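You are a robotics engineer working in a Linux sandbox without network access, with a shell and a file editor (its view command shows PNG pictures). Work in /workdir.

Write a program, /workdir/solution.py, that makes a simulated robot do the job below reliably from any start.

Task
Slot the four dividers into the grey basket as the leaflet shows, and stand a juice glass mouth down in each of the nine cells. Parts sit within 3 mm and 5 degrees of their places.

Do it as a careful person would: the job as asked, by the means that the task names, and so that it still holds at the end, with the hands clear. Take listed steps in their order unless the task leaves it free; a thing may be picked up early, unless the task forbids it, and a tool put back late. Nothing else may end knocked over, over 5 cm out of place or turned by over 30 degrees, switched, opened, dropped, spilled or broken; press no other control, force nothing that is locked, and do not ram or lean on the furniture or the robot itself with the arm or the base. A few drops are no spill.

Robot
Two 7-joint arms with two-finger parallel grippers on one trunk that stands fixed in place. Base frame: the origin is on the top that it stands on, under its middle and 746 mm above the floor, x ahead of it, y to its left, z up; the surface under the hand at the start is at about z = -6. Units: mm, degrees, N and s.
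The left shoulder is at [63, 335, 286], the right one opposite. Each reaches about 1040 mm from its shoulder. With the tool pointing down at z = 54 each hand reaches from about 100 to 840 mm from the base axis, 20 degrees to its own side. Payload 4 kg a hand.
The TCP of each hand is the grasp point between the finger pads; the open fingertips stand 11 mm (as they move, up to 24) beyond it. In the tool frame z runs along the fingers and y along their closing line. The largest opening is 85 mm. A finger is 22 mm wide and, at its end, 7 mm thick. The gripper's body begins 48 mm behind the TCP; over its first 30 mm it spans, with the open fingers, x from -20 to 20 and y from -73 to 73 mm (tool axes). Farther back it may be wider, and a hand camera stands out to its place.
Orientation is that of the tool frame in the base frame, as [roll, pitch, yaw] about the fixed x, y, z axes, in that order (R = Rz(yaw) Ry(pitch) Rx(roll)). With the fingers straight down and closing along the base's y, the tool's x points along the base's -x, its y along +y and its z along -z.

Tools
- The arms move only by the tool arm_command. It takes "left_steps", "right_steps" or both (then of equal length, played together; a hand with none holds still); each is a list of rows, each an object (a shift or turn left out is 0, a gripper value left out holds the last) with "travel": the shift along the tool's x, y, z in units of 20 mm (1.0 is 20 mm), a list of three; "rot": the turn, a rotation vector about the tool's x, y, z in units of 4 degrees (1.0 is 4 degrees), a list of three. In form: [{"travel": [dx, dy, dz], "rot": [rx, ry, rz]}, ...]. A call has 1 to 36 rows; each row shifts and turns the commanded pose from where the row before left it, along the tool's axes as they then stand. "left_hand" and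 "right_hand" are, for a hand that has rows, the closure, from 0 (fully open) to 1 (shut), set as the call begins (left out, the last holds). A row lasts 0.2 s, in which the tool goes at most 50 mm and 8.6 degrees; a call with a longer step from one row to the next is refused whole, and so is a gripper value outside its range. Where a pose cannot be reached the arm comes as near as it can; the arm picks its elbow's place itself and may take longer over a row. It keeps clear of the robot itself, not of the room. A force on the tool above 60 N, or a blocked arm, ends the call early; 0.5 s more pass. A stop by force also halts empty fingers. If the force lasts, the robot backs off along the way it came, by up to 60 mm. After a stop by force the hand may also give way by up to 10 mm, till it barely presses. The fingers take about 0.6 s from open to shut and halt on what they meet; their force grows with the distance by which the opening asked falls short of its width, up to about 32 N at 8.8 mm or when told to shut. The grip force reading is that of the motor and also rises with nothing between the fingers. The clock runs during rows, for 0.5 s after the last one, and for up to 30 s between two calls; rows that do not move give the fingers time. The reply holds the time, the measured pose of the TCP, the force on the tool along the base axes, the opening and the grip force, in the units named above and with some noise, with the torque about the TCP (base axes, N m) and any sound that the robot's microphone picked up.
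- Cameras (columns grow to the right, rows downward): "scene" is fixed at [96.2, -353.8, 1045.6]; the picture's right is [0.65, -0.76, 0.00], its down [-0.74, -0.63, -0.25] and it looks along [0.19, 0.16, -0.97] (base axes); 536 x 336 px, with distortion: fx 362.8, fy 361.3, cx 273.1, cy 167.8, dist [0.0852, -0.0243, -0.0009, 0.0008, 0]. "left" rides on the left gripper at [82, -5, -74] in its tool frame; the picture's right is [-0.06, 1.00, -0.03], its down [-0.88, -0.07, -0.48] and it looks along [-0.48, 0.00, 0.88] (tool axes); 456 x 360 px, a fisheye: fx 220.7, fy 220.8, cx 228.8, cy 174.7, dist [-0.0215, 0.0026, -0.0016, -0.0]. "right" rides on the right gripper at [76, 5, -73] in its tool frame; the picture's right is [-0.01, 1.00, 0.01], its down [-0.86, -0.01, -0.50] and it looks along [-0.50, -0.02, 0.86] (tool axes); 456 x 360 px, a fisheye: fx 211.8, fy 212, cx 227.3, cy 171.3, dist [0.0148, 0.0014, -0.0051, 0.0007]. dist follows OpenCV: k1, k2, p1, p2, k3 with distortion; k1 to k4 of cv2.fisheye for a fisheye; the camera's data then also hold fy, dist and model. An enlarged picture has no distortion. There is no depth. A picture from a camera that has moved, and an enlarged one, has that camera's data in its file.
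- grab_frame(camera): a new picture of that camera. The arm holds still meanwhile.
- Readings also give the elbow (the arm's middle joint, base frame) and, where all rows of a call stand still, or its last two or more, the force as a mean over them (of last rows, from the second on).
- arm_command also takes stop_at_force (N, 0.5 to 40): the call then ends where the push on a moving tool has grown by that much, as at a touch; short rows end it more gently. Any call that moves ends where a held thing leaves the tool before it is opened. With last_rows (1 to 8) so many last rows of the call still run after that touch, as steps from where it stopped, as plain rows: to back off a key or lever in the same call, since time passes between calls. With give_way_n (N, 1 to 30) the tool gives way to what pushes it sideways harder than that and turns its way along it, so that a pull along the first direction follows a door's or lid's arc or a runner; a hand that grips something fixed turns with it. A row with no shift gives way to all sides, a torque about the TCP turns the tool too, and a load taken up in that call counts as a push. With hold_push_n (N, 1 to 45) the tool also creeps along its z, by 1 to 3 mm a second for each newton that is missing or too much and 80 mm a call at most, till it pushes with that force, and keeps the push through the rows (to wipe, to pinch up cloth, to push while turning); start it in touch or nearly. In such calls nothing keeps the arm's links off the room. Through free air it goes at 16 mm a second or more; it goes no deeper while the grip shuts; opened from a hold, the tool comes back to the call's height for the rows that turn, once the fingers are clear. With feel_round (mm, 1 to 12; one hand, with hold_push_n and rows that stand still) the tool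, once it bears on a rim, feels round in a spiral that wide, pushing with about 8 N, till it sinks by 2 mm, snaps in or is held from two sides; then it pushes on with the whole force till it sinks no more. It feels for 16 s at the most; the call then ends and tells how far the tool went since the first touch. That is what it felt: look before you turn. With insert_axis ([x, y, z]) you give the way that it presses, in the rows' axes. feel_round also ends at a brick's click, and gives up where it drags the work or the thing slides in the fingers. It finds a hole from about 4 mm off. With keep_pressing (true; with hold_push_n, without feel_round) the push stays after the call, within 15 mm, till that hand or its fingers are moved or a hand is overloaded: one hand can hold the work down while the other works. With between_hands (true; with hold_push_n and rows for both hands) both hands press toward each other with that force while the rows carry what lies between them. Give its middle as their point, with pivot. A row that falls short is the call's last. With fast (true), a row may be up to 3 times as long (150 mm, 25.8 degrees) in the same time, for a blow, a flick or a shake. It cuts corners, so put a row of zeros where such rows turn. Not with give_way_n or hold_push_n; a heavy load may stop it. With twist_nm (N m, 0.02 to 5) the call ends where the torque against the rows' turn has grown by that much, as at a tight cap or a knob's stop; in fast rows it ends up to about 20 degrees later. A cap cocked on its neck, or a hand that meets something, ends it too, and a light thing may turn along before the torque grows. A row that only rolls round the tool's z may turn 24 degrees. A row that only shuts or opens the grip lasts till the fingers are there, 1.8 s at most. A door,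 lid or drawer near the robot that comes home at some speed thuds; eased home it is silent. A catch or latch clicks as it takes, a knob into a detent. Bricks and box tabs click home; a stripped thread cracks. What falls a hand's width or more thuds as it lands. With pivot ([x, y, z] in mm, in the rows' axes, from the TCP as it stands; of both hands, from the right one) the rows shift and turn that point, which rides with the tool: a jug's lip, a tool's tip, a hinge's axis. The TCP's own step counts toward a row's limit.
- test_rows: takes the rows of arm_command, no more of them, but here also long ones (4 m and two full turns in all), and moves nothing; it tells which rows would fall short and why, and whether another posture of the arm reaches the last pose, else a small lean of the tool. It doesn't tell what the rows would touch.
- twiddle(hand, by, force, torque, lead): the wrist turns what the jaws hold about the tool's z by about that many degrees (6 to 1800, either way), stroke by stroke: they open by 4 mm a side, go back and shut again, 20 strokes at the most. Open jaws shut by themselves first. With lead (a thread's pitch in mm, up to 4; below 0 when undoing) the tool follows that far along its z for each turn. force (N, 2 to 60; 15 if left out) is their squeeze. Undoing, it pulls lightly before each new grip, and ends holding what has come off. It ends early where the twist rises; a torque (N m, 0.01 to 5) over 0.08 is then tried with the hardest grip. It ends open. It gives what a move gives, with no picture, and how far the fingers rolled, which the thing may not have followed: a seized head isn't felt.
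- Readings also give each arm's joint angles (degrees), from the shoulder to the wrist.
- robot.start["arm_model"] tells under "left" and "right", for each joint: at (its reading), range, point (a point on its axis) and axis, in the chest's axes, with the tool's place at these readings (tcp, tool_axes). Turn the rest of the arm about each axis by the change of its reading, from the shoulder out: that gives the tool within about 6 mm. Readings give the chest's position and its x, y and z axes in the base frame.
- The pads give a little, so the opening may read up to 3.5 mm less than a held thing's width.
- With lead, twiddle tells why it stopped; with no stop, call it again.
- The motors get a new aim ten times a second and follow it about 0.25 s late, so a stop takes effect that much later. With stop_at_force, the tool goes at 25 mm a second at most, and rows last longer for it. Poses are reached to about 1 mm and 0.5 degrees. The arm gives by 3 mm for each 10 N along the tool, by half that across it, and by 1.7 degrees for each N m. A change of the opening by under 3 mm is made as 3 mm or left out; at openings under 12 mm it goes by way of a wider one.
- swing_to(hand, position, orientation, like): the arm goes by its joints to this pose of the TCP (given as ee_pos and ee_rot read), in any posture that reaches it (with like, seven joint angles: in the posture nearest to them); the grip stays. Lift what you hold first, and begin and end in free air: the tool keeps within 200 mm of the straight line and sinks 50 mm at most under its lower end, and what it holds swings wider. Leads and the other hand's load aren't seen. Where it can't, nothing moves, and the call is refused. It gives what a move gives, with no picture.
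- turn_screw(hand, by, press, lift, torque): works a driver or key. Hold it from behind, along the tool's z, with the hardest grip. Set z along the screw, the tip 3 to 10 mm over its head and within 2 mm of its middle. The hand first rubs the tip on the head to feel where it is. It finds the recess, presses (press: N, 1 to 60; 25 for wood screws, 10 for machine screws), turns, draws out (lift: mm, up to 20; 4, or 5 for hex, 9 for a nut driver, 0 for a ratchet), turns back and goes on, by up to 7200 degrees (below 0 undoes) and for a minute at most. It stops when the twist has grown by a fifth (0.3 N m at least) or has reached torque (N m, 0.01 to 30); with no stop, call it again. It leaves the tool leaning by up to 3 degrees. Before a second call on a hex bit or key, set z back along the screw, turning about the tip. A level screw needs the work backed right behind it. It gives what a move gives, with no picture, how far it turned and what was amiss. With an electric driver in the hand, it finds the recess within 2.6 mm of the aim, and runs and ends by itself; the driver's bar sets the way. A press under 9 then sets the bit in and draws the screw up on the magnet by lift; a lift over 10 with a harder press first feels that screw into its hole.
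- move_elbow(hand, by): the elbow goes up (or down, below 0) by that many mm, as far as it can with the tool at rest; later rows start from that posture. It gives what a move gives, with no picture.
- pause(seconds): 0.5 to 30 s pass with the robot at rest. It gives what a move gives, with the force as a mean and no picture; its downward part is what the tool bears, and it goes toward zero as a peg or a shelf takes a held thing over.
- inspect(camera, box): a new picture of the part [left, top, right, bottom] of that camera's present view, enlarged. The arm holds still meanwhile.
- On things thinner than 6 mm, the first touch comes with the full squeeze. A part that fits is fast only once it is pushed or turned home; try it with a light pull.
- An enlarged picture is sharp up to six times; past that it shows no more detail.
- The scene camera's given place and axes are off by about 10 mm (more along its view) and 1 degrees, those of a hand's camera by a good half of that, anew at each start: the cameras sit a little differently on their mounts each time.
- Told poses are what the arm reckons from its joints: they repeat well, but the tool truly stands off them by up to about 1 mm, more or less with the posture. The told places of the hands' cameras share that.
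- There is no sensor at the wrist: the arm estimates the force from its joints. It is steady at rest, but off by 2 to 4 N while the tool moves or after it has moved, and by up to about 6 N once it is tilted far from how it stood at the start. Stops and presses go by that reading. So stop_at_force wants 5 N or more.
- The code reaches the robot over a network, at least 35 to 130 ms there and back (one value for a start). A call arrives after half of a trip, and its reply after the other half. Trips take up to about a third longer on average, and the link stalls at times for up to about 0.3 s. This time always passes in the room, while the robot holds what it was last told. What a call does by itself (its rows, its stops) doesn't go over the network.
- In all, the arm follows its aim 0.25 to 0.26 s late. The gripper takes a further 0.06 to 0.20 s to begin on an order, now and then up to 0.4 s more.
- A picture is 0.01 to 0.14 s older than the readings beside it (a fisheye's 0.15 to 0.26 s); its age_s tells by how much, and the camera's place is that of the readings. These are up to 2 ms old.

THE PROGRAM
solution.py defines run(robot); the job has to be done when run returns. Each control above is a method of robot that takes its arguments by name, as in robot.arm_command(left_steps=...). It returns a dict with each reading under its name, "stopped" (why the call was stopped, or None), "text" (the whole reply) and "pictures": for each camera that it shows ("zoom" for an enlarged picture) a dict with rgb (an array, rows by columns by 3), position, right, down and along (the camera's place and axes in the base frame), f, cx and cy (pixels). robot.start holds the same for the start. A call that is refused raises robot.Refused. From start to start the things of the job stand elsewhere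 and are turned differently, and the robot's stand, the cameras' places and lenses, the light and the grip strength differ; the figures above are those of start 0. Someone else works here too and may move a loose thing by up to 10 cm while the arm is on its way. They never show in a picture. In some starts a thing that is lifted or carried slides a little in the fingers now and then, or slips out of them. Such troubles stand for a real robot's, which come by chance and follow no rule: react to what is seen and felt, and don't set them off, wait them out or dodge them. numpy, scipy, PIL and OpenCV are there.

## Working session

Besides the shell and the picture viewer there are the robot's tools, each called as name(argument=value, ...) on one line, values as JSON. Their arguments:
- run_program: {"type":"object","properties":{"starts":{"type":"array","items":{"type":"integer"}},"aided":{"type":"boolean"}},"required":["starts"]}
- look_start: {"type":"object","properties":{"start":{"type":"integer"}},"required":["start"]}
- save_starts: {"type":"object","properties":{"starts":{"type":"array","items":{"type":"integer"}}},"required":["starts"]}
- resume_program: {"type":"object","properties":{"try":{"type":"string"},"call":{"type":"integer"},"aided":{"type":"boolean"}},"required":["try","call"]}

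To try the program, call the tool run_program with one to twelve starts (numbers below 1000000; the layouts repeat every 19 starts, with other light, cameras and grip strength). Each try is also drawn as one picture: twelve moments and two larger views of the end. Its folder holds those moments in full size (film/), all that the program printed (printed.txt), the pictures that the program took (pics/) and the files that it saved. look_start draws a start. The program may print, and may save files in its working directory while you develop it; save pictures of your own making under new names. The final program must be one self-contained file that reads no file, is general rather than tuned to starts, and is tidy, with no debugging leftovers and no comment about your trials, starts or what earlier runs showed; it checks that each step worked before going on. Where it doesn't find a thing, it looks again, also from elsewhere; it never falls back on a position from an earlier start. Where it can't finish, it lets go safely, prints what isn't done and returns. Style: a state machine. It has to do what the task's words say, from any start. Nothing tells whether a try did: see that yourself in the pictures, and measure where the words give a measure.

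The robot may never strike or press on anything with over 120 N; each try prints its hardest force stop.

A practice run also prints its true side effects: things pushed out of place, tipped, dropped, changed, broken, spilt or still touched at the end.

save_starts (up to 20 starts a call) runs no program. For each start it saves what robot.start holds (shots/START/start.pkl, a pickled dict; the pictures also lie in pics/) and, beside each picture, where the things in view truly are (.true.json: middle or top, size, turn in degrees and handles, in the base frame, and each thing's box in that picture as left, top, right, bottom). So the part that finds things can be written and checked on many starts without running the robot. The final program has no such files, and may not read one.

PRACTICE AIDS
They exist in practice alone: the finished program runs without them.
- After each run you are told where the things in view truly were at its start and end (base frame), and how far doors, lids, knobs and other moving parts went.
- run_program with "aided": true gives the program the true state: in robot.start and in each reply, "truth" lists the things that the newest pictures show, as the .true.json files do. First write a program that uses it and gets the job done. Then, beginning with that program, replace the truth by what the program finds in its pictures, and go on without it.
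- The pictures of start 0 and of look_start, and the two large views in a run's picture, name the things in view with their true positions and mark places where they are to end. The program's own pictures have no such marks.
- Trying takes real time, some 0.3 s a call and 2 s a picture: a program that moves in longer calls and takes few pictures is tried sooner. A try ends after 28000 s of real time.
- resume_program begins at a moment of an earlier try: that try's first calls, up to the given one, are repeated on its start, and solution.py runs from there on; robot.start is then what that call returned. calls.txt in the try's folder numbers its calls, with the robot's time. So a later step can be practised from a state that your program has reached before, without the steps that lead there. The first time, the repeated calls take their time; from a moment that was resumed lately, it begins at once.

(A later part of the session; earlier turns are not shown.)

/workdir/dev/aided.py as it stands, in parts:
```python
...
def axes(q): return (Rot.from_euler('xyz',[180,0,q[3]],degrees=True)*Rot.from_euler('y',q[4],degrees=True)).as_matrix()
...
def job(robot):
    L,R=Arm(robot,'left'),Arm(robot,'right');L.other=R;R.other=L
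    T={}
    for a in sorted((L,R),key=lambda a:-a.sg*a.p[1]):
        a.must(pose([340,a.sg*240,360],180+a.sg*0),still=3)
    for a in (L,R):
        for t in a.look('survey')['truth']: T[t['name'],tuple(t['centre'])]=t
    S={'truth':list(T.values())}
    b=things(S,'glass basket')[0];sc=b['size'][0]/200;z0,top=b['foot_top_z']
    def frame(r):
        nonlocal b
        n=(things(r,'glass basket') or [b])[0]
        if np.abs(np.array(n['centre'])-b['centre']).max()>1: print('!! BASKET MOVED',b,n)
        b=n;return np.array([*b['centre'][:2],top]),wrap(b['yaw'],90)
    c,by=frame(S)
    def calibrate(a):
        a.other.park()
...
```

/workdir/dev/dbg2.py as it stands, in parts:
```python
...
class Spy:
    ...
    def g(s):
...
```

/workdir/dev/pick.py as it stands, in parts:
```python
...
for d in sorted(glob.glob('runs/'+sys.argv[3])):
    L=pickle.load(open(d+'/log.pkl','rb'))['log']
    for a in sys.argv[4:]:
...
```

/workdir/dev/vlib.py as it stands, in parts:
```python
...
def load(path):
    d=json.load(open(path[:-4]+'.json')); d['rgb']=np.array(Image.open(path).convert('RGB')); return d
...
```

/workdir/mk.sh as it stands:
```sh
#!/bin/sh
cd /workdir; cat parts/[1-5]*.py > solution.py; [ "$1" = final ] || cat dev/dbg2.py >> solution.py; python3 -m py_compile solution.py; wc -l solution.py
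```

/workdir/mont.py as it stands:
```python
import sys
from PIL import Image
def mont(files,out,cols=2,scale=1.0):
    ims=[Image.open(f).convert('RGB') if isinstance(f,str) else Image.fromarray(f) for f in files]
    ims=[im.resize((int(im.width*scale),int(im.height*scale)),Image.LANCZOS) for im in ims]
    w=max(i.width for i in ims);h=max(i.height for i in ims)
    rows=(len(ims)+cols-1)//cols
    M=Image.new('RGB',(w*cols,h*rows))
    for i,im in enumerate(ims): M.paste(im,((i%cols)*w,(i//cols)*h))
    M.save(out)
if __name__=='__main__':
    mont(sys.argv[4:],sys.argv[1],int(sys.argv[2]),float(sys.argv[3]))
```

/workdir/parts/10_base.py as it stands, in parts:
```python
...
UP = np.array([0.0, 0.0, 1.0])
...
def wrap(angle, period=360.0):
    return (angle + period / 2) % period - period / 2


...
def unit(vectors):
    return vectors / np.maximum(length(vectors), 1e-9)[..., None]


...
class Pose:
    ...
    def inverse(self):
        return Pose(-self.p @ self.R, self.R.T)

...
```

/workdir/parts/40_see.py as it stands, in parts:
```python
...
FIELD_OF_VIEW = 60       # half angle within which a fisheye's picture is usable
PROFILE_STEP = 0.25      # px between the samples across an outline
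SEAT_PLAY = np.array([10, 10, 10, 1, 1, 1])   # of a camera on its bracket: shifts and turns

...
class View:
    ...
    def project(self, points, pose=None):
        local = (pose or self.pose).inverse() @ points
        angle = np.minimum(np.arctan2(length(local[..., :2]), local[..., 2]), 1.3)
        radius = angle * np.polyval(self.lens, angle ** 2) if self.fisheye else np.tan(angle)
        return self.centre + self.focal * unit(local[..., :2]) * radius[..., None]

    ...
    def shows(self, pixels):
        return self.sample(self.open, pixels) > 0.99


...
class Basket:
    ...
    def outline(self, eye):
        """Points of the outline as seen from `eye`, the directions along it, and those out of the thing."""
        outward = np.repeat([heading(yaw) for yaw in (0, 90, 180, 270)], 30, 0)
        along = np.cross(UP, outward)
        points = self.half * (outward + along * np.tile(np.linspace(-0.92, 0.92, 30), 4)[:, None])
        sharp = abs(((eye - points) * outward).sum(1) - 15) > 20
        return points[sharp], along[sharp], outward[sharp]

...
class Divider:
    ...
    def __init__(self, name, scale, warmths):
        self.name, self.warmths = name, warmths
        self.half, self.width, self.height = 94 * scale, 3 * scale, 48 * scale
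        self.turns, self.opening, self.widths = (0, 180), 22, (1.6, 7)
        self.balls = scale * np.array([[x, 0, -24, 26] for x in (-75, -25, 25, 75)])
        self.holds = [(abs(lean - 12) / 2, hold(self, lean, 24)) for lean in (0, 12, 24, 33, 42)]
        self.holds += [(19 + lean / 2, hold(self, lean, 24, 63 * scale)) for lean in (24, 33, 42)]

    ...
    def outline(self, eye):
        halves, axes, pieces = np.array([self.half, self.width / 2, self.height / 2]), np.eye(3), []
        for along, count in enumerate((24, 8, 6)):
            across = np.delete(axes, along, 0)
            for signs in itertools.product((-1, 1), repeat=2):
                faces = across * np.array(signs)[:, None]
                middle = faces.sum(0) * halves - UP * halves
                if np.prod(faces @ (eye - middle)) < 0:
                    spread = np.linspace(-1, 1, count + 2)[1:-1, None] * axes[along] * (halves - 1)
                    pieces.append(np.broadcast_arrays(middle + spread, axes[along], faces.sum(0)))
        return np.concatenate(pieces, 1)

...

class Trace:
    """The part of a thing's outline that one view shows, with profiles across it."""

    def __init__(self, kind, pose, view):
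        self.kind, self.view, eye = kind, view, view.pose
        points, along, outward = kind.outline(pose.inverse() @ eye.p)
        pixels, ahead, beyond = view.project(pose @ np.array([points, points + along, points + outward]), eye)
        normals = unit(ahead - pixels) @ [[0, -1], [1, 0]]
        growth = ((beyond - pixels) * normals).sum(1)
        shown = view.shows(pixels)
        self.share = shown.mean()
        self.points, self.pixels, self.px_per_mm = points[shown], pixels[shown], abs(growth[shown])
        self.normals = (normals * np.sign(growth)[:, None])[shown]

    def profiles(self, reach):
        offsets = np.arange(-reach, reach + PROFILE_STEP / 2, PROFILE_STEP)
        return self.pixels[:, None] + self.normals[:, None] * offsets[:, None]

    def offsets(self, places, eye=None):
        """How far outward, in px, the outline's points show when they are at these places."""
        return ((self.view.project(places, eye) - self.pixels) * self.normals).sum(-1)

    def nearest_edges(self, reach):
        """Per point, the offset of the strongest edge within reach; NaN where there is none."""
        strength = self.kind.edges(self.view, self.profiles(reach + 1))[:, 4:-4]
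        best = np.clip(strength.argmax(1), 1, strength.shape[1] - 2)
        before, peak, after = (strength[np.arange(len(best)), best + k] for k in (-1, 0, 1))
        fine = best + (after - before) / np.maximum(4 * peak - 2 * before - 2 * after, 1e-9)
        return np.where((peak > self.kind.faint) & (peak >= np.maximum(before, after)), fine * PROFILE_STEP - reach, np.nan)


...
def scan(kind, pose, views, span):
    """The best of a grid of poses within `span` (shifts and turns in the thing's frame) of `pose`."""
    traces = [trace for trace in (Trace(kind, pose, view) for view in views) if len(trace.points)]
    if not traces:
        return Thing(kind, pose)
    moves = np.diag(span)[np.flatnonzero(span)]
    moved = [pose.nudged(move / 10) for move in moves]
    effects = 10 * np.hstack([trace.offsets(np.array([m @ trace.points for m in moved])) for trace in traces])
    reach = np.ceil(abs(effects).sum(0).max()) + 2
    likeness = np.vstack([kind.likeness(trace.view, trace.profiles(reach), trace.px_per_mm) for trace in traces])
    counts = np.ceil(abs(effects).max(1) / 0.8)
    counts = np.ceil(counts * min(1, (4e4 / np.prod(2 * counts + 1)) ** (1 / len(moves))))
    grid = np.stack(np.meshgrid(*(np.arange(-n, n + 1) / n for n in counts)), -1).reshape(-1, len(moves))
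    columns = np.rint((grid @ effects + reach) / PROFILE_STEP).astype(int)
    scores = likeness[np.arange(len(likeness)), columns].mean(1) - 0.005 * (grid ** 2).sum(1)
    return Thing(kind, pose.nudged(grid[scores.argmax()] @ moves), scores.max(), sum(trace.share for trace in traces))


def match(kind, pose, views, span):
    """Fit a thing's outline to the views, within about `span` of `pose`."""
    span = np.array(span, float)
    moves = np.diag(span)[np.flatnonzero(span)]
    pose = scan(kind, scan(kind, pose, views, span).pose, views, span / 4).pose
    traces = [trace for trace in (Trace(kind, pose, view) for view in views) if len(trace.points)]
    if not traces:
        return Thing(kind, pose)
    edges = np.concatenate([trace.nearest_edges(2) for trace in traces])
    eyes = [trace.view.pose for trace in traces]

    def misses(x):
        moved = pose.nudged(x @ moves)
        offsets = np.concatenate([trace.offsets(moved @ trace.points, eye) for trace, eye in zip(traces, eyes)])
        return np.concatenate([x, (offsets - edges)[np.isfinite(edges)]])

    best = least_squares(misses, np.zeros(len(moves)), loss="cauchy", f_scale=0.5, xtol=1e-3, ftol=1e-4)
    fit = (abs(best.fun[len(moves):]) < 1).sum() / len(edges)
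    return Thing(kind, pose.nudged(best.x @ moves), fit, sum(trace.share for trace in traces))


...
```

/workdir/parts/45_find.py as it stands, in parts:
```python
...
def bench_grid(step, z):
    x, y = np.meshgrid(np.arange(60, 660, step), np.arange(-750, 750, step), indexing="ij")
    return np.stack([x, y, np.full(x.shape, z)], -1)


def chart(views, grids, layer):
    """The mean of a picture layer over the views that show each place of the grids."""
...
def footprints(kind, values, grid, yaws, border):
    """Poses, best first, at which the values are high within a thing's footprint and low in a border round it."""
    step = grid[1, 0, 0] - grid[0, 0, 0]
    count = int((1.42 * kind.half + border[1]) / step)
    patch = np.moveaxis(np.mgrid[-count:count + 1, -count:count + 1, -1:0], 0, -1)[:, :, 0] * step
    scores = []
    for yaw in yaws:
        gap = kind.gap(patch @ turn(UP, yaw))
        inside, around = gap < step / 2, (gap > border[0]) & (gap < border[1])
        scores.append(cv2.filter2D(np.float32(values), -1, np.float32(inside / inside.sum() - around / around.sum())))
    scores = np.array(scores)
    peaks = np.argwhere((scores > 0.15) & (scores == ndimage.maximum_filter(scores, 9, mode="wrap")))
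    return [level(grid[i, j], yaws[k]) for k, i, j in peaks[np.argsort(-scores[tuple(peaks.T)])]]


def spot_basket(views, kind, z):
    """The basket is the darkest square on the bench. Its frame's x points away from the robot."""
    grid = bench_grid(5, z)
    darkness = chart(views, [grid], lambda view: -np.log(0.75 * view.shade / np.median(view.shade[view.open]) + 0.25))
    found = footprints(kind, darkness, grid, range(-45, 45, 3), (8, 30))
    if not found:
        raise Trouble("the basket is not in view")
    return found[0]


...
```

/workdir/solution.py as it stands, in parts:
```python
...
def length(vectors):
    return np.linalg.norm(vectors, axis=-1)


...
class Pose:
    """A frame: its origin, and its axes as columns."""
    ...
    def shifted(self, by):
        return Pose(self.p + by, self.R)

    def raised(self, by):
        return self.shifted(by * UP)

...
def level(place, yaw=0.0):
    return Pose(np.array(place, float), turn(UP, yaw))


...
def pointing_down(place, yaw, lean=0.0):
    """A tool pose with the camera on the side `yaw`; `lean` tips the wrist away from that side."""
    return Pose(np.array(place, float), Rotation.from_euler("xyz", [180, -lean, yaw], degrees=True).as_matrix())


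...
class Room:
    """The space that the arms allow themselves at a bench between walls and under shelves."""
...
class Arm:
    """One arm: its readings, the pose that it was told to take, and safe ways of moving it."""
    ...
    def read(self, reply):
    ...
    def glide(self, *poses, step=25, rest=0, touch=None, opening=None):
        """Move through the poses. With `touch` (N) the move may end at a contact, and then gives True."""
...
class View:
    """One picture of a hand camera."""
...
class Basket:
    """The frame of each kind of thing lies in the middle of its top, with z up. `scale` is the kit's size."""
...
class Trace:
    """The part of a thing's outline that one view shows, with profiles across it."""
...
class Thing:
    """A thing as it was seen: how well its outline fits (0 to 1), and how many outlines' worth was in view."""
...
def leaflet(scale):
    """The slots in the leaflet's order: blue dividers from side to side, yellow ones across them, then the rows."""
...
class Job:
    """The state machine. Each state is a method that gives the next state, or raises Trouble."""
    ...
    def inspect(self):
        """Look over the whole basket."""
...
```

```bash
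cd /workdir; grep -h 'CAL\|SEAT\|TROUBLE\|MATCH [cav]' runs/010_start22/trace.txt | cut -c1-190 | head -42; grep -h 'CAL\|SEAT\|TROUBLE' runs/010_start20/trace.txt | cut -c1-220
```

```text
   # CAL scale 0.945 fit 1.01 [0.945] err [ 0.1  1.  -1.6] -0.3 [ 3.8 -0.1 -7.6 -0.2  0.5  1. ] [ 2.7  5.5 -6.9 -0.3 -0.4 -0.5] trays [ 380.  -340.    -8.6] [410.  230.   -8.6]
   # MATCH confirm confirm long_divider d [-0.6  0.   1.1] [ 0.   0.  -0.1] fit 0.55 shown 1.6 err [ 0.8  1.2 -1.9] -0.4
   # MATCH align see_basket basket d [-0.6 -0.1  0.3] [ 0.   0.  -0.1] fit 0.98 shown 1.3 err [-0.5  1.  -1.3] -0.4
   # MATCH align align long_divider d [-0.   0.4  4.5] [0. 0. 0.] fit 0.60 shown 1.2 err [ 0.4  0.6 -2.2] -0.4
   # SEAT far_long_divider [-0.1 -0.4 -0.9]
   # MATCH verify see_basket basket d [-0.  -0.   0.2] [0. 0. 0.] fit 0.96 shown 1.7 err [-0.5  1.  -1. ] -0.4
   # MATCH verify judge long_divider d [-0.4  0.4  0. ] [0. 0. 0.] fit 0.45 shown 2.6 err [ 0.2  0.9 -1. ] -0.4
   # MATCH confirm confirm long_divider d [-0.8 -1.5  0.7] [ 0.   0.  -0.5] fit 0.78 shown 1.3 err [ 1.   1.4 -3.7] -0.4
   # MATCH align see_basket basket d [ 0.  -0.5  0.2] [0.  0.  0.1] fit 0.98 shown 1.2 err [-0.5  0.4 -0.9] -0.3
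   # MATCH align align long_divider d [-0.   0.9  6.7] [0. 0. 0.] fit 0.64 shown 1.0 err [ 0.3  0.2 -1.1] -0.3
   # SEAT near_long_divider [ 0.6 -0.  -2.8]
   # MATCH verify see_basket basket d [ 0.  -0.1 -0.1] [ 0.  0. -0.] fit 1.00 shown 1.2 err [-0.5  0.3 -1. ] -0.3
   # MATCH verify judge long_divider d [0.2 1.  0. ] [0. 0. 0.] fit 0.56 shown 2.1 err [-0.2  1.4 -1. ] -0.3
   # MATCH confirm confirm cross_divider d [  1.5   4.4 -14.8] [0.  0.  0.1] fit 0.56 shown 1.6 err [  2.5   1.9 -19.5] -0.1
   # MATCH align see_basket basket d [ 0.6  0.9 -0.1] [ 0.   0.  -0.1] fit 0.89 shown 1.4 err [ 0.1  1.3 -1.1] -0.4
   # MATCH align align cross_divider d [-0.   1.6 13.8] [0. 0. 0.] fit 0.75 shown 1.1 err [  2.    1.8 -10.5] -0.2
   # SEAT right_cross_divider [ 0.5 -0.4  9.7]
   # MATCH verify see_basket basket d [0.2 0.1 0.3] [ 0.  0. -0.] fit 0.83 shown 1.8 err [ 0.3  1.4 -0.8] -0.4
   # MATCH verify judge cross_divider d [3.8 3.  0. ] [0. 0. 0.] fit 0.41 shown 2.6 err [  2.9   3.3 -43.8] -0.4
   # MATCH confirm confirm cross_divider d [  4.4   5.3 -25.4] [0.  0.  0.1] fit 0.55 shown 1.6 err [  2.5   3.  -22.8] 0.2
   # MATCH align see_basket basket d [-0.5 -0.2 -0.6] [0.  0.  0.1] fit 0.92 shown 1.4 err [-0.2  1.2 -1.3] -0.3
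   # MATCH align align cross_divider d [-0.   2.1 15.7] [0. 0. 0.] fit 0.63 shown 1.1 err [  2.1   1.7 -11.7] -0.4
   # SEAT left_cross_divider [0.1 0.  6.2]
   # MATCH verify see_basket basket d [-0.1 -0.1  0.4] [0. 0. 0.] fit 0.89 shown 1.9 err [-0.3  1.  -0.9] -0.3
   # MATCH verify judge cross_divider d [9.7 3.5 0. ] [0. 0. 0.] fit 0.34 shown 2.6 err [  8.8   3.4 -43.9] 0.7
   # MATCH confirm confirm juice_glass d [ 0.3 -0.2 -3.1] [0. 0. 0.] fit 0.60 shown 2.0 err [-0.8 -0.3 -4.3] 0.0
   # MATCH align see_basket basket d [ 0.3  0.1 -0.4] [0.  0.  0.2] fit 0.66 shown 1.0 err [ 0.1  1.2 -1.4] -0.1
   # MATCH align align juice_glass d [ 0.  -0.3  4.8] [0. 0. 0.] fit 0.80 shown 1.9 err [-0.6 -0.5 -3.8] 0.0
   # SEAT far_right_glass [ 0.5 -0.1 -2.8]
   # MATCH verify see_basket basket d [0.  0.2 0.1] [ 0.   0.  -0.1] fit 0.81 shown 1.1 err [ 0.1  1.3 -1.3] -0.2
   # MATCH verify judge juice_glass d [-0.5 -1.2  0. ] [0. 0. 0.] fit 0.76 shown 3.0 err [ 0.1 -0.2 -1. ] 0.0
   # MATCH confirm confirm juice_glass d [ 0.8 -1.1  0. ] [0. 0. 0.] fit 0.67 shown 2.0 err [-1.1 -0.5 -4.4] 0.0
   # MATCH align see_basket basket d [-0.5 -0.5 -0.2] [0.  0.  0.1] fit 0.77 shown 2.0 err [-0.4  0.8 -1.5] -0.1
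   # MATCH align align juice_glass d [-0.  -0.8  6.5] [0. 0. 0.] fit 0.81 shown 2.0 err [-0.3 -1.  -2.8] 0.0
   # SEAT far_centre_glass [ 0.1  0.2 10.2]
   # MATCH verify see_basket basket d [ 0.2 -0.2 -0. ] [ 0.  0. -0.] fit 0.83 shown 2.0 err [-0.2  0.6 -1.5] -0.2
   # MATCH verify judge juice_glass d [-0.7 -0.6  0. ] [0. 0. 0.] fit 0.70 shown 3.0 err [-1.  -0.4 -1.3] 0.0
   # MATCH confirm confirm juice_glass d [ 1.1 -0.6 -0.5] [0. 0. 0.] fit 0.63 shown 2.0 err [-0.6 -1.2 -4.7] 0.0
   # MATCH align see_basket basket d [0.1 0.2 0. ] [ 0.  0. -0.] fit 0.84 shown 2.0 err [-0.1  0.8 -1.5] -0.2
   # MATCH align align juice_glass d [0.  0.3 6.3] [0. 0. 0.] fit 0.74 shown 1.7 err [-0.8 -0.6 -3.1] 0.0
   # SEAT far_left_glass [-0.2 -0.   9.5]
   # MATCH verify see_basket basket d [-0.4 -0.1  0.2] [ 0.  0. -0.] fit 0.91 shown 2.1 err [-0.4  0.7 -1.3] -0.2
   # TROUBLE calibrate the views of the basket disagree high None
   # TROUBLE calibrate the basket is not in view high None
   # CAL scale 1.011 fit 0.92 [1.005] err [ 0.5 -0.3 -2.1] 0.1 [-4.3  1.   9.4  0.4  0.  -0.3] [  1.3   3.1 -11.3   0.1  -0.6  -0.9] trays [ 410.  -240.    -5.7] [360.  330.   -5.7]
   # SEAT far_long_divider [ 0.2 -0.4 -0.1]
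   # SEAT near_long_divider [ 0.3  0.  -1.5]
   # SEAT right_cross_divider [ 0.1 -0.3  3.7]
   # SEAT left_cross_divider [-0.4 -0.  -3.5]
   # SEAT far_right_glass [ 0.   0.1 -3.2]
   # SEAT far_centre_glass [-0.2 -0.5 -2.8]
   # SEAT far_left_glass [ 0.5 -0.2 -0.6]
   # SEAT middle_right_glass [-0.2 -0.5 -5. ]
   # SEAT middle_centre_glass [-0.1  1.2 -4.3]
   # SEAT middle_left_glass [ 0.6  0.9 -3.5]
   # TROUBLE confirm the juice glass is not where it was high 66.7
   # SEAT near_right_glass [ 0.4  0.1 -3.6]
   # SEAT near_centre_glass [ 0.2  0.1 -5.2]
   # SEAT near_left_glass [ 0.2 -0.4 -3.5]
```

```bash
cd /workdir && mkdir -p dev/old && mv dev/t[1-8].py dev/e?.py dev/m?.py dev/p[2-4].py dev/aided.py dev/old/ 2>/dev/null; cat > dev/off.py <<'E'
import os;os.environ['OMP_NUM_THREADS']=os.environ['OPENBLAS_NUM_THREADS']='1'
import sys,pickle,glob,time;sys.path+=['.','dev']
from mont import mont
exec(compile(''.join(open(f).read() for f in sorted(glob.glob('parts/[1-5]*.py'))),'solution.py','exec'))
cv2.setNumThreads(1)
np.set_printoptions(suppress=True,precision=1,linewidth=200)
class Rb: pass
class Run:
    def __init__(s,d):
        s.d=d;D=s.D=pickle.load(open(d+'/log.pkl','rb'));s.L=D['log'];r=Rb();r.start=D['start'];s.J=Job(r)
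        s.A={a.side:a for a in s.J.arms};s.C={a.side:c for a,c in s.J.cameras.items()}
        s.name=d.split('/')[-1].replace('_start','_')
        if 'seats' in D:
            for k,c in s.C.items(): c.seat=D['seats'][k];c.casts=dict(D['casts'][k])
            s.scale=D['scale'];s.M=D['match'];s.rescale(s.scale)
            for m in s.M:
                for k in('pose','got','basket'): m[k]=Pose(*m[k])
    def rescale(s,sc): s.scale=sc;s.slots=leaflet(sc);s.K={x.kind.name:x.kind for x in s.slots};s.K['basket']=Basket(sc)
    def ix(s,tag,side=None): return [i for i,l in enumerate(s.L) if l['tag']==tag and side in(None,l['side']) and not l['zoom']]
    def view(s,i):
        l=s.L[i]
        for a in s.A.values(): a.read({**l['read'],'text':''})
        v=View(s.C[l['side']],l['pic']);v.rgb=l['pic']['rgb'];v.ix=i
        while s.L[i]['zoom']: i-=1
        v.truth=s.L[i]['truth'] or [];return v
    def shot(s,i):
        V=[s.view(i)]
        while i+len(V)<len(s.L) and s.L[i+len(V)]['zoom']: V.append(s.view(i+len(V)))
        return V
    def ms(s,tag,kind): return [m for m in s.M if m['tag']==tag and kind in m['kind']]
    def views(s,m): return [s.view(i) for i in m['views']]
def true(v,name): return [level([*t['centre'][:2],t['foot_top_z'][1]],t['yaw']) for t in v.truth if t['name']==name and t['tilt'] in(0,1,179,180)]
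def nearest(v,name,p): return min(true(v,name),key=lambda b:length(b.p-p),default=None)
def runs(*ps): return (Run(d) for p in ps for d in sorted(glob.glob('runs/'+p)) if os.path.exists(d+'/log.pkl'))
def draw(v,things,z=1,mask=True):
    im=v.rgb.copy()
    if mask: im[v.open^ndimage.binary_erosion(v.open)]=(0,160,0)
    im=cv2.resize(im,None,fx=z,fy=z,interpolation=cv2.INTER_CUBIC)
    for t in things:
        for p in Trace(t.kind,t.pose,v).pixels: cv2.circle(im,tuple(np.rint(((p+.5)*z-.5)*8).astype(int)),8,(255,0,0),-1,cv2.LINE_AA,3)
    return im
E
cat > dev/sm.py <<'E'
# sm.py run cols tag:kind:index ...  -> draws logged matches
from off import *
r=next(runs(sys.argv[1]));out=[]
for a in sys.argv[3:]:
    t,k,i=a.split(':');m=r.ms(t,k)[int(i)];V=r.views(m)
    out+=[draw(v,[Thing(r.K[m['kind']],m['got'])]) for v in V];print([v.rgb.shape[:2] for v in V],[round(v.focal[0]) for v in V])
mont(out,'v.png',int(sys.argv[2]),1)
E
python3 dev/sm.py '010*22' 3 confirm:cross:0 align:long:0
```

```text
[(360, 456), (456, 456), (456, 456)] [214, 1494, 1459]
[(360, 456), (456, 456), (456, 456)] [214, 352, 999]
```

View /workdir/v.png

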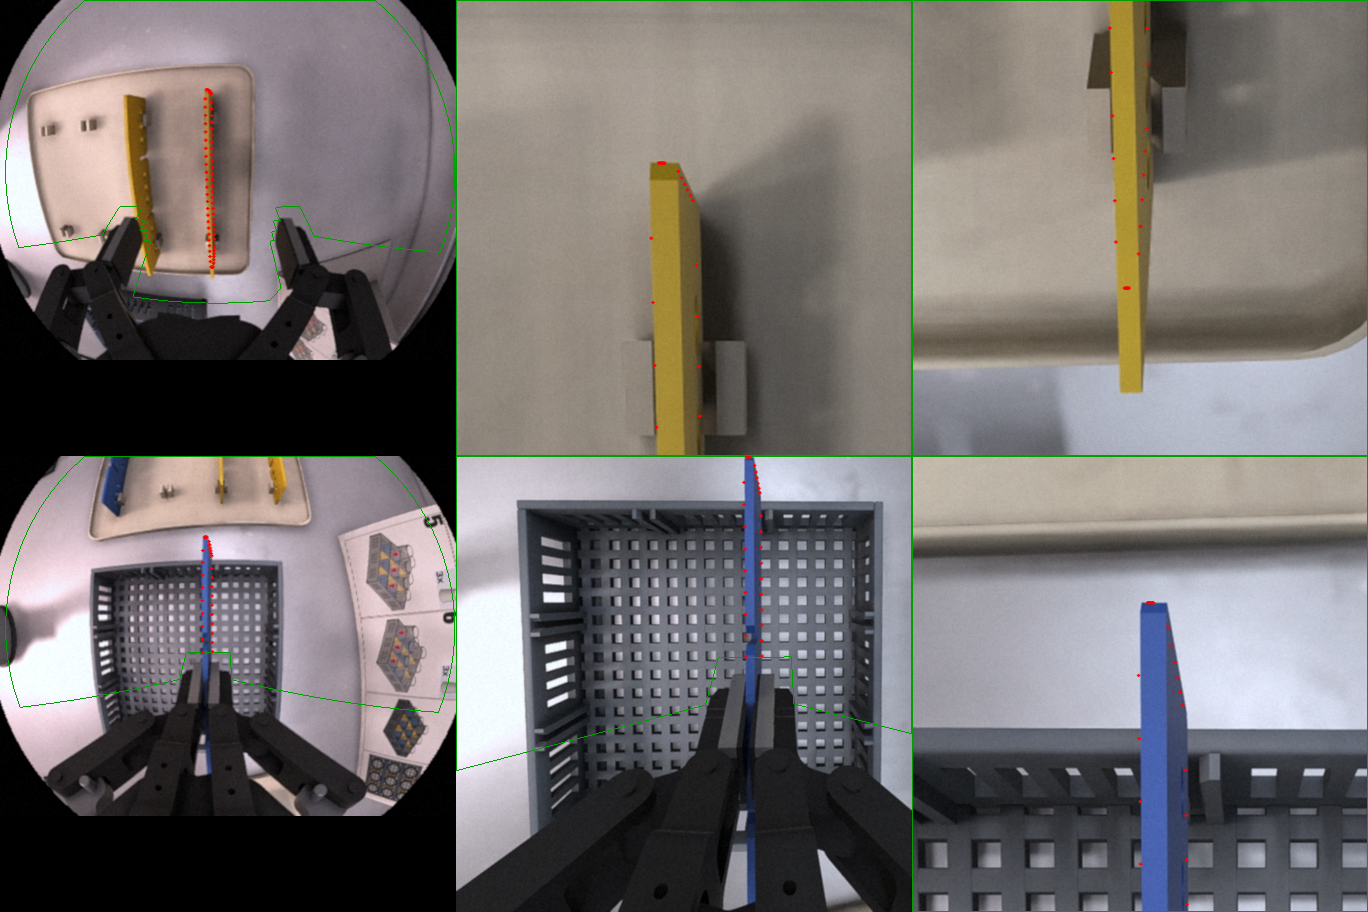

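```bash
cd /workdir && grep -A4 'STATE confirm far long' runs/010_start22/trace.txt | cut -c1-120; grep -A4 'STATE confirm far right' runs/010_start22/trace.txt | cut -c1-120; sed -n '58,64p' runs/010_start22/calls.txt | cut -c1-100; python3 dev/sm.py '010*22' 4 confirm:long:0 confirm:juice:0 align:juice:0
```

```text
   # STATE confirm far long divider cpu 132
119 arm_c left t 317.2 [355.8 204.  106.4] [-179.9  -24.2   91.5] F [2.8 2.3 2.6] w 85.2 T [-53  43   5]
120 arm_c left t 318.0 [355.9 204.3 106.2] [-179.9  -24.1   91.5] F [2.7 2.3 2.4] w 85.2 T [-64  37   5]
121 pic 30
122 pic 31
   # STATE confirm far right glass cpu 167
259 arm_c right t 515.0 [ 491.1 -451.2  134.9] [ 179.8  -24.2 -112.2] F [ 0.6 -2.   0.8] w 85.2 T [ 36  28 -11]
260 arm_c right t 515.8 [ 491.1 -451.1  134.9] [ 179.9  -24.1 -112.2] F [ 0.7 -2.2  0.8] w 85.2 T [ 39  35 -12]
261 pic 70
262 pic 71
58 163.6 s swing_to
59 166.6 s swing_to
60 167.4 s arm_command
61 167.5 s grab_frame
62 167.7 s inspect
63 170.1 s swing_to
64 170.9 s arm_command
[(360, 456), (456, 456), (456, 456)] [214, 1656, 1320]
[(360, 456), (456, 456)] [213, 1032]
[(360, 456), (456, 456), (456, 456)] [213, 313, 642]
```

View /workdir/v.png

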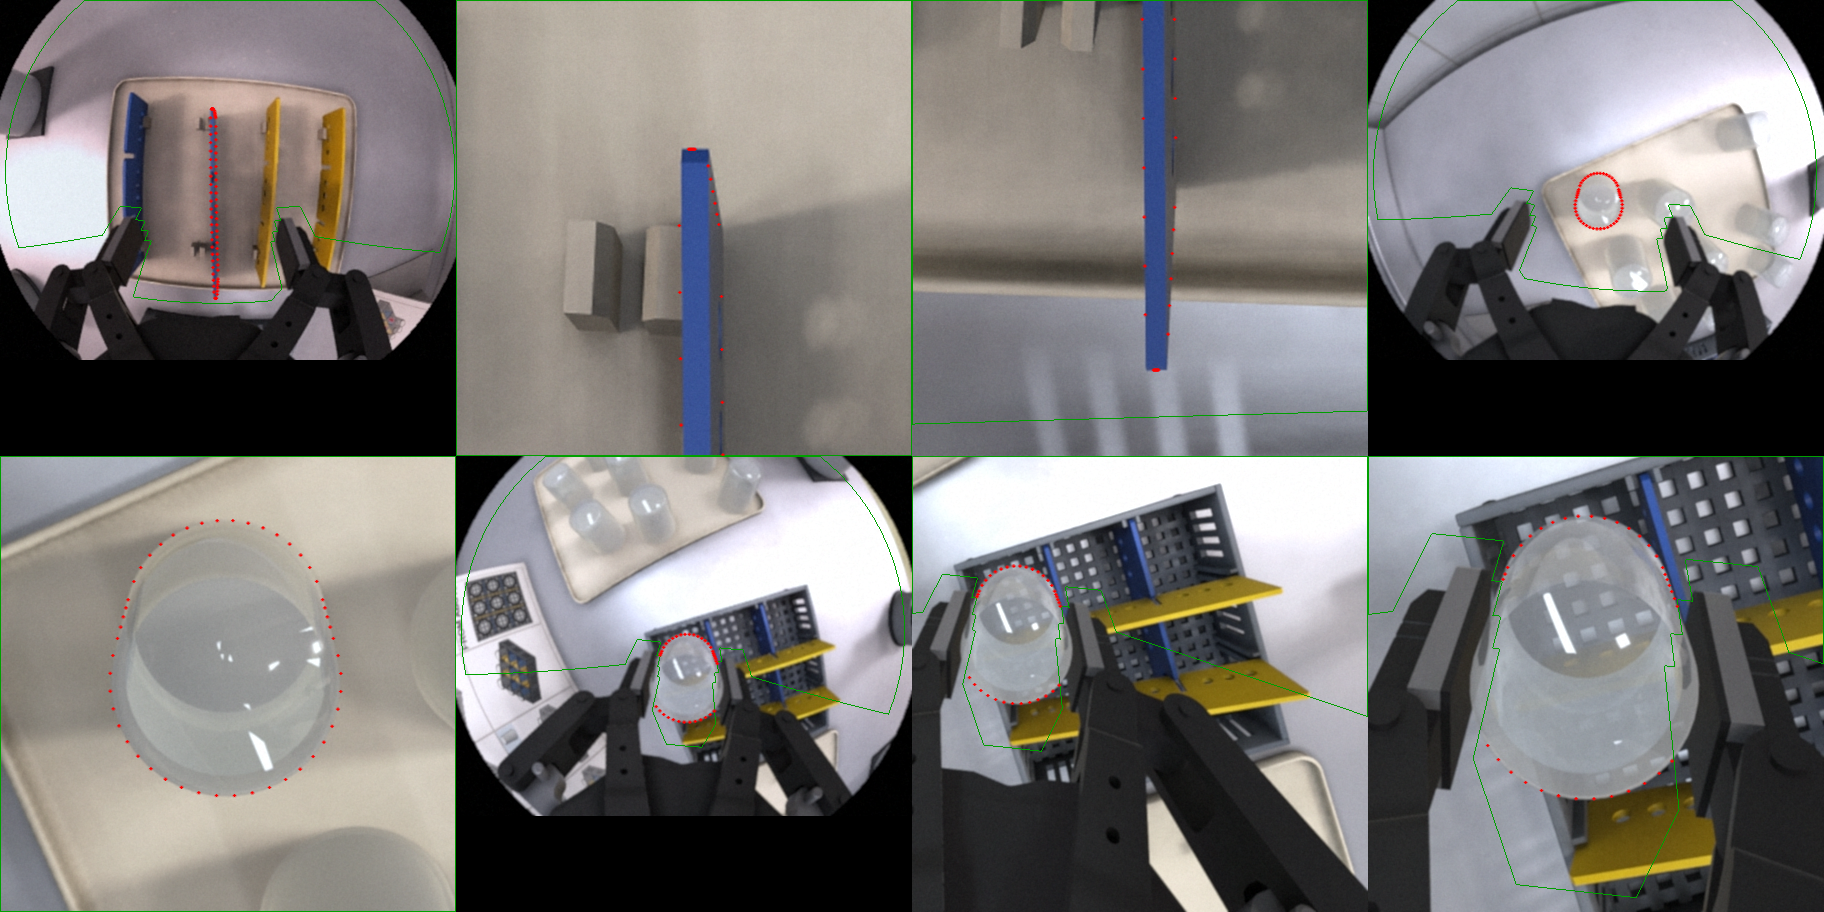

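```bash
cd /workdir && cat parts/[1-3]*.py > solution.py && cat >> solution.py <<'E'

from PIL import Image
def run(robot):
    room=Room();L,R=Arm(robot,'left',room),Arm(robot,'right',room);L.other=R;R.other=L
    def z(n,box,c='left'): Image.fromarray(robot.inspect(camera=c,box=box)['pictures']['zoom']['rgb']).save('z%s.png'%n)
    L.glide(L.aim.raised(-15).shifted(np.array([-20,0,0])),rest=3)
    z(0,[300,80,400,180]);z(1,[100,60,200,160])
    L.glide(L.aim.raised(80));L.glide(pointing_down([354,-45-60,100],86,12),rest=3)
    z(2,[80,90,180,190]);z(3,[150,20,230,100])
E
```

```text
(no output)
```

resume_program(try="010_start22", call=120)

```text
start 22: the program ran to its end; ended at 336 s after 7 calls; force stops 0; side effects: gr divider1 is still touched; picture: runs/011_start22/film.png
truly, at the start (base frame, mm): glass basket middle [354.0, -45.0, 18.0], turned -94.0 degrees; long divider middle [276.0, 223.0, 19.0], turned 88.0 degrees; long divider middle [357.0, 206.0, 19.0], turned 92.0 degrees; cross divider middle [408.0, 219.0, 19.0], turned 88.0 degrees; cross divider middle [474.0, 217.0, 19.0], turned 88.0 degrees; juice glass middle [453.0, -284.0, 35.0], turned -109.0 degrees; juice glass middle [479.0, -372.0, 35.0], turned -131.0 degrees; juice glass middle [490.0, -454.0, 35.0], turned -42.0 degrees; juice glass middle [388.0, -269.0, 35.0], turned -71.0 degrees; juice glass middle [396.0, -353.0, 35.0], turned 91.0 degrees; juice glass middle [425.0, -429.0, 35.0], turned 80.0 degrees; juice glass middle [275.0, -274.0, 35.0], turned -4.0 degrees; juice glass middle [294.0, -352.0, 35.0], turned 44.0 degrees; juice glass middle [298.0, -476.0, 35.0], turned 134.0 degrees; glass basket leaflet middle [668.0, -105.0, 123.0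], turned -83.0 degrees; draining tray middle [395.0, -364.0, -1.0], turned -83.0 degrees
truly, at the end (base frame, mm): glass basket middle [354.0, -45.0, 18.0], turned -94.0 degrees; long divider middle [276.0, 223.0, 19.0], turned 88.0 degrees; long divider middle [354.0, -107.0, 77.0], turned 86.0 degrees; cross divider middle [408.0, 219.0, 19.0], turned 88.0 degrees; cross divider middle [474.0, 217.0, 19.0], turned 88.0 degrees; juice glass middle [453.0, -284.0, 35.0], turned -109.0 degrees; juice glass middle [479.0, -372.0, 35.0], turned -131.0 degrees; juice glass middle [490.0, -454.0, 35.0], turned -42.0 degrees; juice glass middle [388.0, -269.0, 35.0], turned -71.0 degrees; juice glass middle [396.0, -353.0, 35.0], turned 91.0 degrees; juice glass middle [425.0, -429.0, 35.0], turned 80.0 degrees; juice glass middle [275.0, -274.0, 35.0], turned -4.0 degrees; juice glass middle [294.0, -352.0, 35.0], turned 44.0 degrees; juice glass middle [298.0, -476.0, 35.0], turned 134.0 degrees; draining tray middle [395.0, -364.0, -1.0], turned -83.0 degrees; glass basket leaflet middle [668.0, -105.0, 123.0], turned -83.0 degrees
```

```bash
cd /workdir && python3 mont.py v.png 4 1 runs/011_start22/z[0-3].png
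```

```text
(no output)
```

View /workdir/v.png

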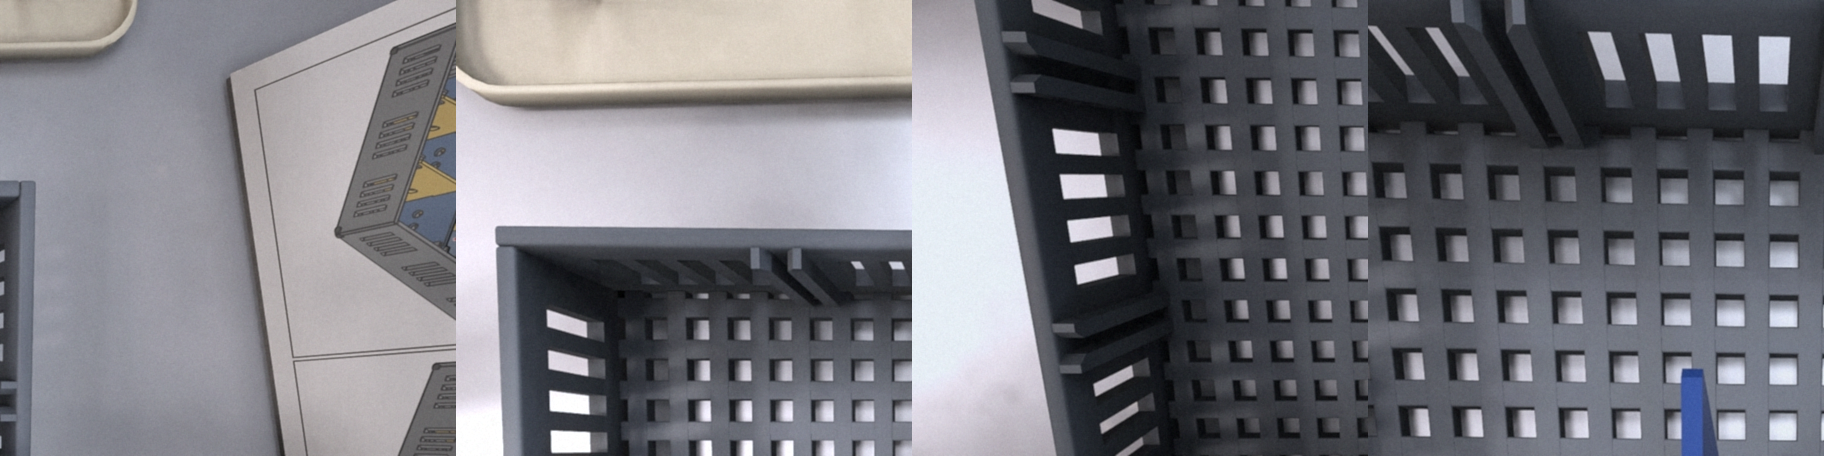

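```bash
cd /workdir && python3 - <<'E'
s=open('parts/40_see.py').read()
a=s.index("class Trace:");b=s.index("    def nearest_edges")
s=s[:a]+'''class Trace:
    """The part of a thing's outline that one view shows, with profiles across it.

    Offsets from the outline count in dots: pixels, or in a close view as many as make up `FINEST` mm.
    """

    def __init__(self, kind, pose, view):
        self.kind, self.view, eye = kind, view, view.pose
        points, along, outward = kind.outline(pose.inverse() @ eye.p)
        pixels, ahead, beyond = view.project(pose @ np.array([points, points + along, points + outward]), eye)
        normals = unit(ahead - pixels) @ [[0, -1], [1, 0]]
        growth = ((beyond - pixels) * normals).sum(1)
        shown = view.shows(pixels)
        self.share = shown.mean()
        self.dot = max(1.0, FINEST * view.focal[0] / length(pose.p - eye.p))
        self.points, self.pixels, self.px_per_mm = points[shown], pixels[shown], abs(growth[shown])
        self.normals = (normals * np.sign(growth)[:, None])[shown]

    def profiles(self, reach):
        offsets = self.dot * np.arange(-reach, reach + PROFILE_STEP / 2, PROFILE_STEP)
        return self.pixels[:, None] + self.normals[:, None] * offsets[:, None]

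    def offsets(self, places, eye=None):
        """How far outward the outline's points show when they are at these places."""
        return ((self.view.project(places, eye) - self.pixels) * self.normals).sum(-1) / self.dot

'''+s[b:]
s=s.replace("PROFILE_STEP = 0.25      # px between the samples across an outline\n","PROFILE_STEP = 0.25      # dots between the samples across an outline\nFINEST = 0.4             # mm: the shapes of the kit are known no better\n")
s=s.replace('''    counts = np.ceil(abs(effects).max(1) / 0.8)
    counts = np.ceil(counts * min(1, (4e4 / np.prod(2 * counts + 1)) ** (1 / len(moves))))
''','''    counts = np.ceil(abs(effects).max(1) / 0.8)
    coarseness = max(1, (np.prod(2 * counts + 1) / 4e4) ** (1 / len(moves)))
    counts = np.ceil(counts / coarseness)
    likeness = ndimage.maximum_filter1d(likeness, 2 * int(0.5 * (coarseness - 1) / PROFILE_STEP) + 1)
''')
s=s.replace('''    span = np.array(span, float)
    moves = np.diag(span)[np.flatnonzero(span)]
    pose = scan(kind, scan(kind, pose, views, span).pose, views, span / 4).pose
''','''    span = np.array(span, float)
    moves = np.diag(span / 4)[np.flatnonzero(span)]
    pose = scan(kind, scan(kind, pose, views, span).pose, views, span / 4).pose
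''')
s=s.replace("return np.concatenate([x, (offsets","return np.concatenate([x / 4, (offsets")
s=s.replace('''best = least_squares(misses, np.zeros(len(moves)), loss="cauchy", f_scale=0.5, xtol=1e-3, ftol=1e-4)''','''best = least_squares(misses, np.zeros(len(moves)), bounds=(-1, 1), loss="cauchy", f_scale=0.5, xtol=1e-3, ftol=1e-4)''')
s=s.replace('''                middle = faces.sum(0) * halves - UP * halves
''','''                middle = faces.sum(0) * (halves - self.chamfer * UP * (along == 1)) - UP * halves
''').replace("self.half, self.width, self.height = 94 * scale, 3 * scale, 48 * scale","self.half, self.width, self.height, self.chamfer = 94 * scale, 3 * scale, 48 * scale, 2 * scale").replace("* axes[along] * (halves - 1)","* axes[along] * (halves - 0.5)")
open('parts/40_see.py','w').write(s)
E
cat > dev/c1.py <<'E'
from off import *
r=next(runs('010*20'))
I=r.ix('calibrate');print(I)
for c in r.C.values(): c.seat=np.zeros(6)
S=[r.shot(i) for i in I[:10]];b=true(S[0][0],'glass basket')[0]
for i in (0,10,11):
    try: g=spot_basket([r.view(I[i])],Basket(1.),54);print(g.p,g.yaw,b.p,b.yaw)
    except Trouble as e: print(e)
mont([draw(r.view(i),[]) for i in (I[0],I[0]+1,I[1]+1,I[10])],'v.png',4,.8)
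E
python3 dev/c1.py
```

```text
[2, 4, 6, 8, 10, 12, 14, 16, 20, 24, 26, 28, 30, 32, 34, 36, 38, 40, 42]
[405.  15.  54.] -6.000000000000001 [374.  24.  51.] -84.0
[375.  30.  54.] 6.000000000000001 [374.  24.  51.] -84.0
[370.  25.  54.] 12.0 [374.  24.  51.] -84.0
```

View /workdir/v.png

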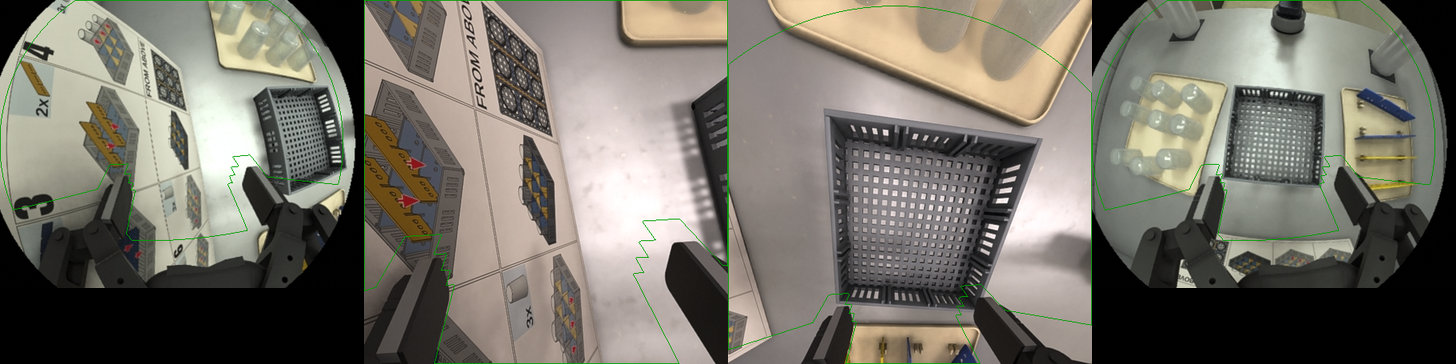

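```bash
cd /workdir && cat > dev/c2.py <<'E'
from off import *
out=[]
for r in runs('010*20','009*2[1247]','008*17'):
    for c in r.C.values(): c.seat=np.zeros(6)
    V=[r.view(i) for i in r.ix('survey')[:2]];grid=bench_grid(5,27)
    d=chart(V,[grid],lambda view: -np.log(0.75 * view.shade / np.median(view.shade[view.open]) + 0.25))
    def lay(v):
        s=np.log(cv2.medianBlur(v.shade,5));s[~v.open]=np.median(s[v.open])
        return np.clip(cv2.morphologyEx(s,cv2.MORPH_BLACKHAT,np.ones((1,171),np.uint8)),0,.5)*(abs(v.warmth)<.3)
    d2=chart(V,[grid],lay)
    out+=[np.uint8(np.clip(128+200*d,0,255)),np.uint8(500*d2)]
mont(out,'v.png',4,1.3)
E
python3 dev/c2.py
```

```text
(no output)
```

View /workdir/v.png

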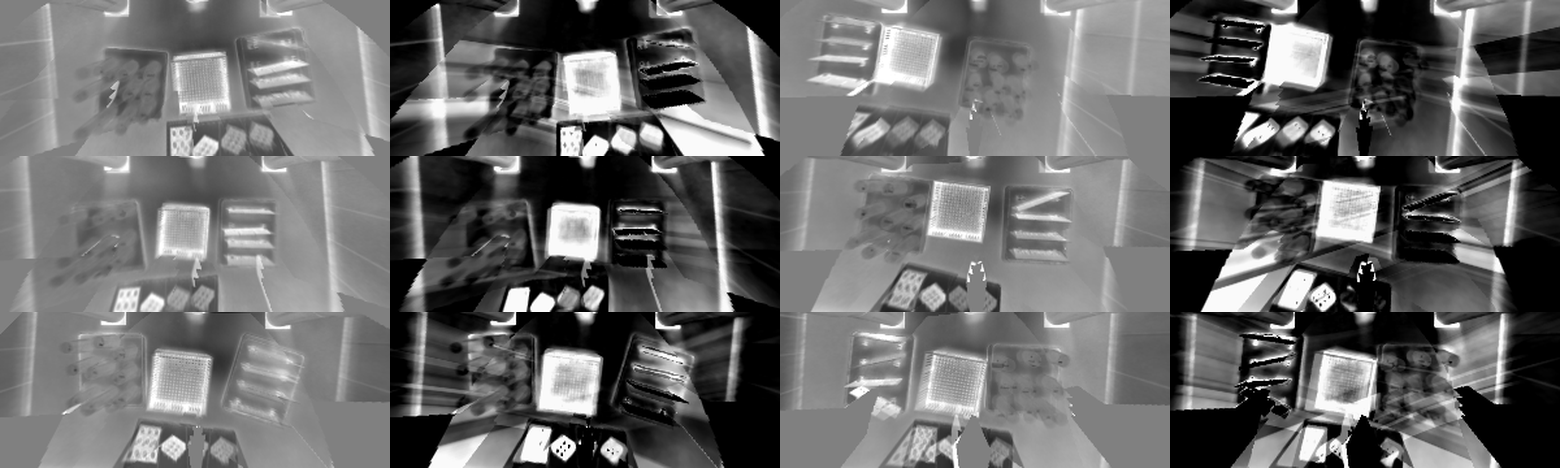

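```bash
cd /workdir && python3 - <<'E'
s=open('parts/45_find.py').read()
s=s.replace('''        scores.append(cv2.filter2D(np.float32(values), -1, np.float32(inside / inside.sum() - around / around.sum())))
''','''        weights = np.float32(inside / inside.sum() - around / around.sum())
        scores.append(cv2.filter2D(np.float32(values), -1, weights, borderType=cv2.BORDER_CONSTANT))
''')
s=s.replace('''    darkness = chart(views, [grid], lambda view: -np.log(0.75 * view.shade / np.median(view.shade[view.open]) + 0.25))
''','''    darkness = chart(views, [grid], lambda view: np.clip(
        2 - 2 * ndimage.minimum_filter(view.shade, 3) / np.median(view.shade[view.open]), -0.2, 1))
''')
open('parts/45_find.py','w').write(s)
E
cat > dev/c2.py <<'E'
import off;from off import *
mf=ndimage.maximum_filter
def spy(a,*k,**kw):
    global S;S=a;return mf(a,*k,**kw)
ndimage.maximum_filter=spy
for r in runs(*sys.argv[1:]):
    for c in r.C.values(): c.seat=np.zeros(6)
    o=[]
    for V,z in (([r.view(i) for i in r.ix('survey')[:2]],27),([r.view((r.ix('cal') or r.ix('calibrate'))[0])],54)):
        g=spot_basket(V,Basket(1.),z);b=true(V[0],'glass basket')[0];far=length(bench_grid(5,27)-b.p)>110
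        o+=['%s %d best %.2f other %.2f'%((g.p-b.p)[:2],wrap(g.yaw-b.yaw,90),S.max(),S[:,far].max())]
    print(r.name,*o)
E
python3 dev/c2.py '010*' '00[89]*'
```

```text
010_20 [-9.  1.] 0 best 0.54 other 0.39 [-4. -9.] -12 best 0.71 other 0.35
010_22 [-4. -5.] 1 best 0.80 other 0.37 [11.  5.] 4 best 0.57 other 0.27
008_0 [-2. -2.] 3 best 0.65 other 0.47 [-2.  3.] 9 best 0.61 other 0.28
008_17 [-9.  0.] 1 best 0.41 other 0.38 [-4.  0.] 1 best 0.69 other 0.33
009_20 [-4.  1.] 0 best 0.54 other 0.38 [-4.  1.] 3 best 0.63 other 0.38
009_21 [-12.  -5.] -4 best 0.56 other 0.37 [-22. -10.] 2 best 0.76 other 0.38
009_22 [-4. -5.] 1 best 0.78 other 0.37 [11.  5.] 4 best 0.57 other 0.29
009_23 [0. 2.] 0 best 0.71 other 0.46 [  5. -13.] 0 best 0.70 other 0.41
009_24 [ 6. -1.] -2 best 0.62 other 0.36 [ 1. -1.] -2 best 0.72 other 0.33
009_27 [2. 2.] 1 best 0.49 other 0.43 [7. 2.] 1 best 0.70 other 0.31
009_28 [ 1. -3.] 0 best 0.62 other 0.39 [  6. -13.] 6 best 0.61 other 0.33
009_36 [-14.  -5.] 1 best 0.51 other 0.48 [1. 0.] 1 best 0.83 other 0.35
```

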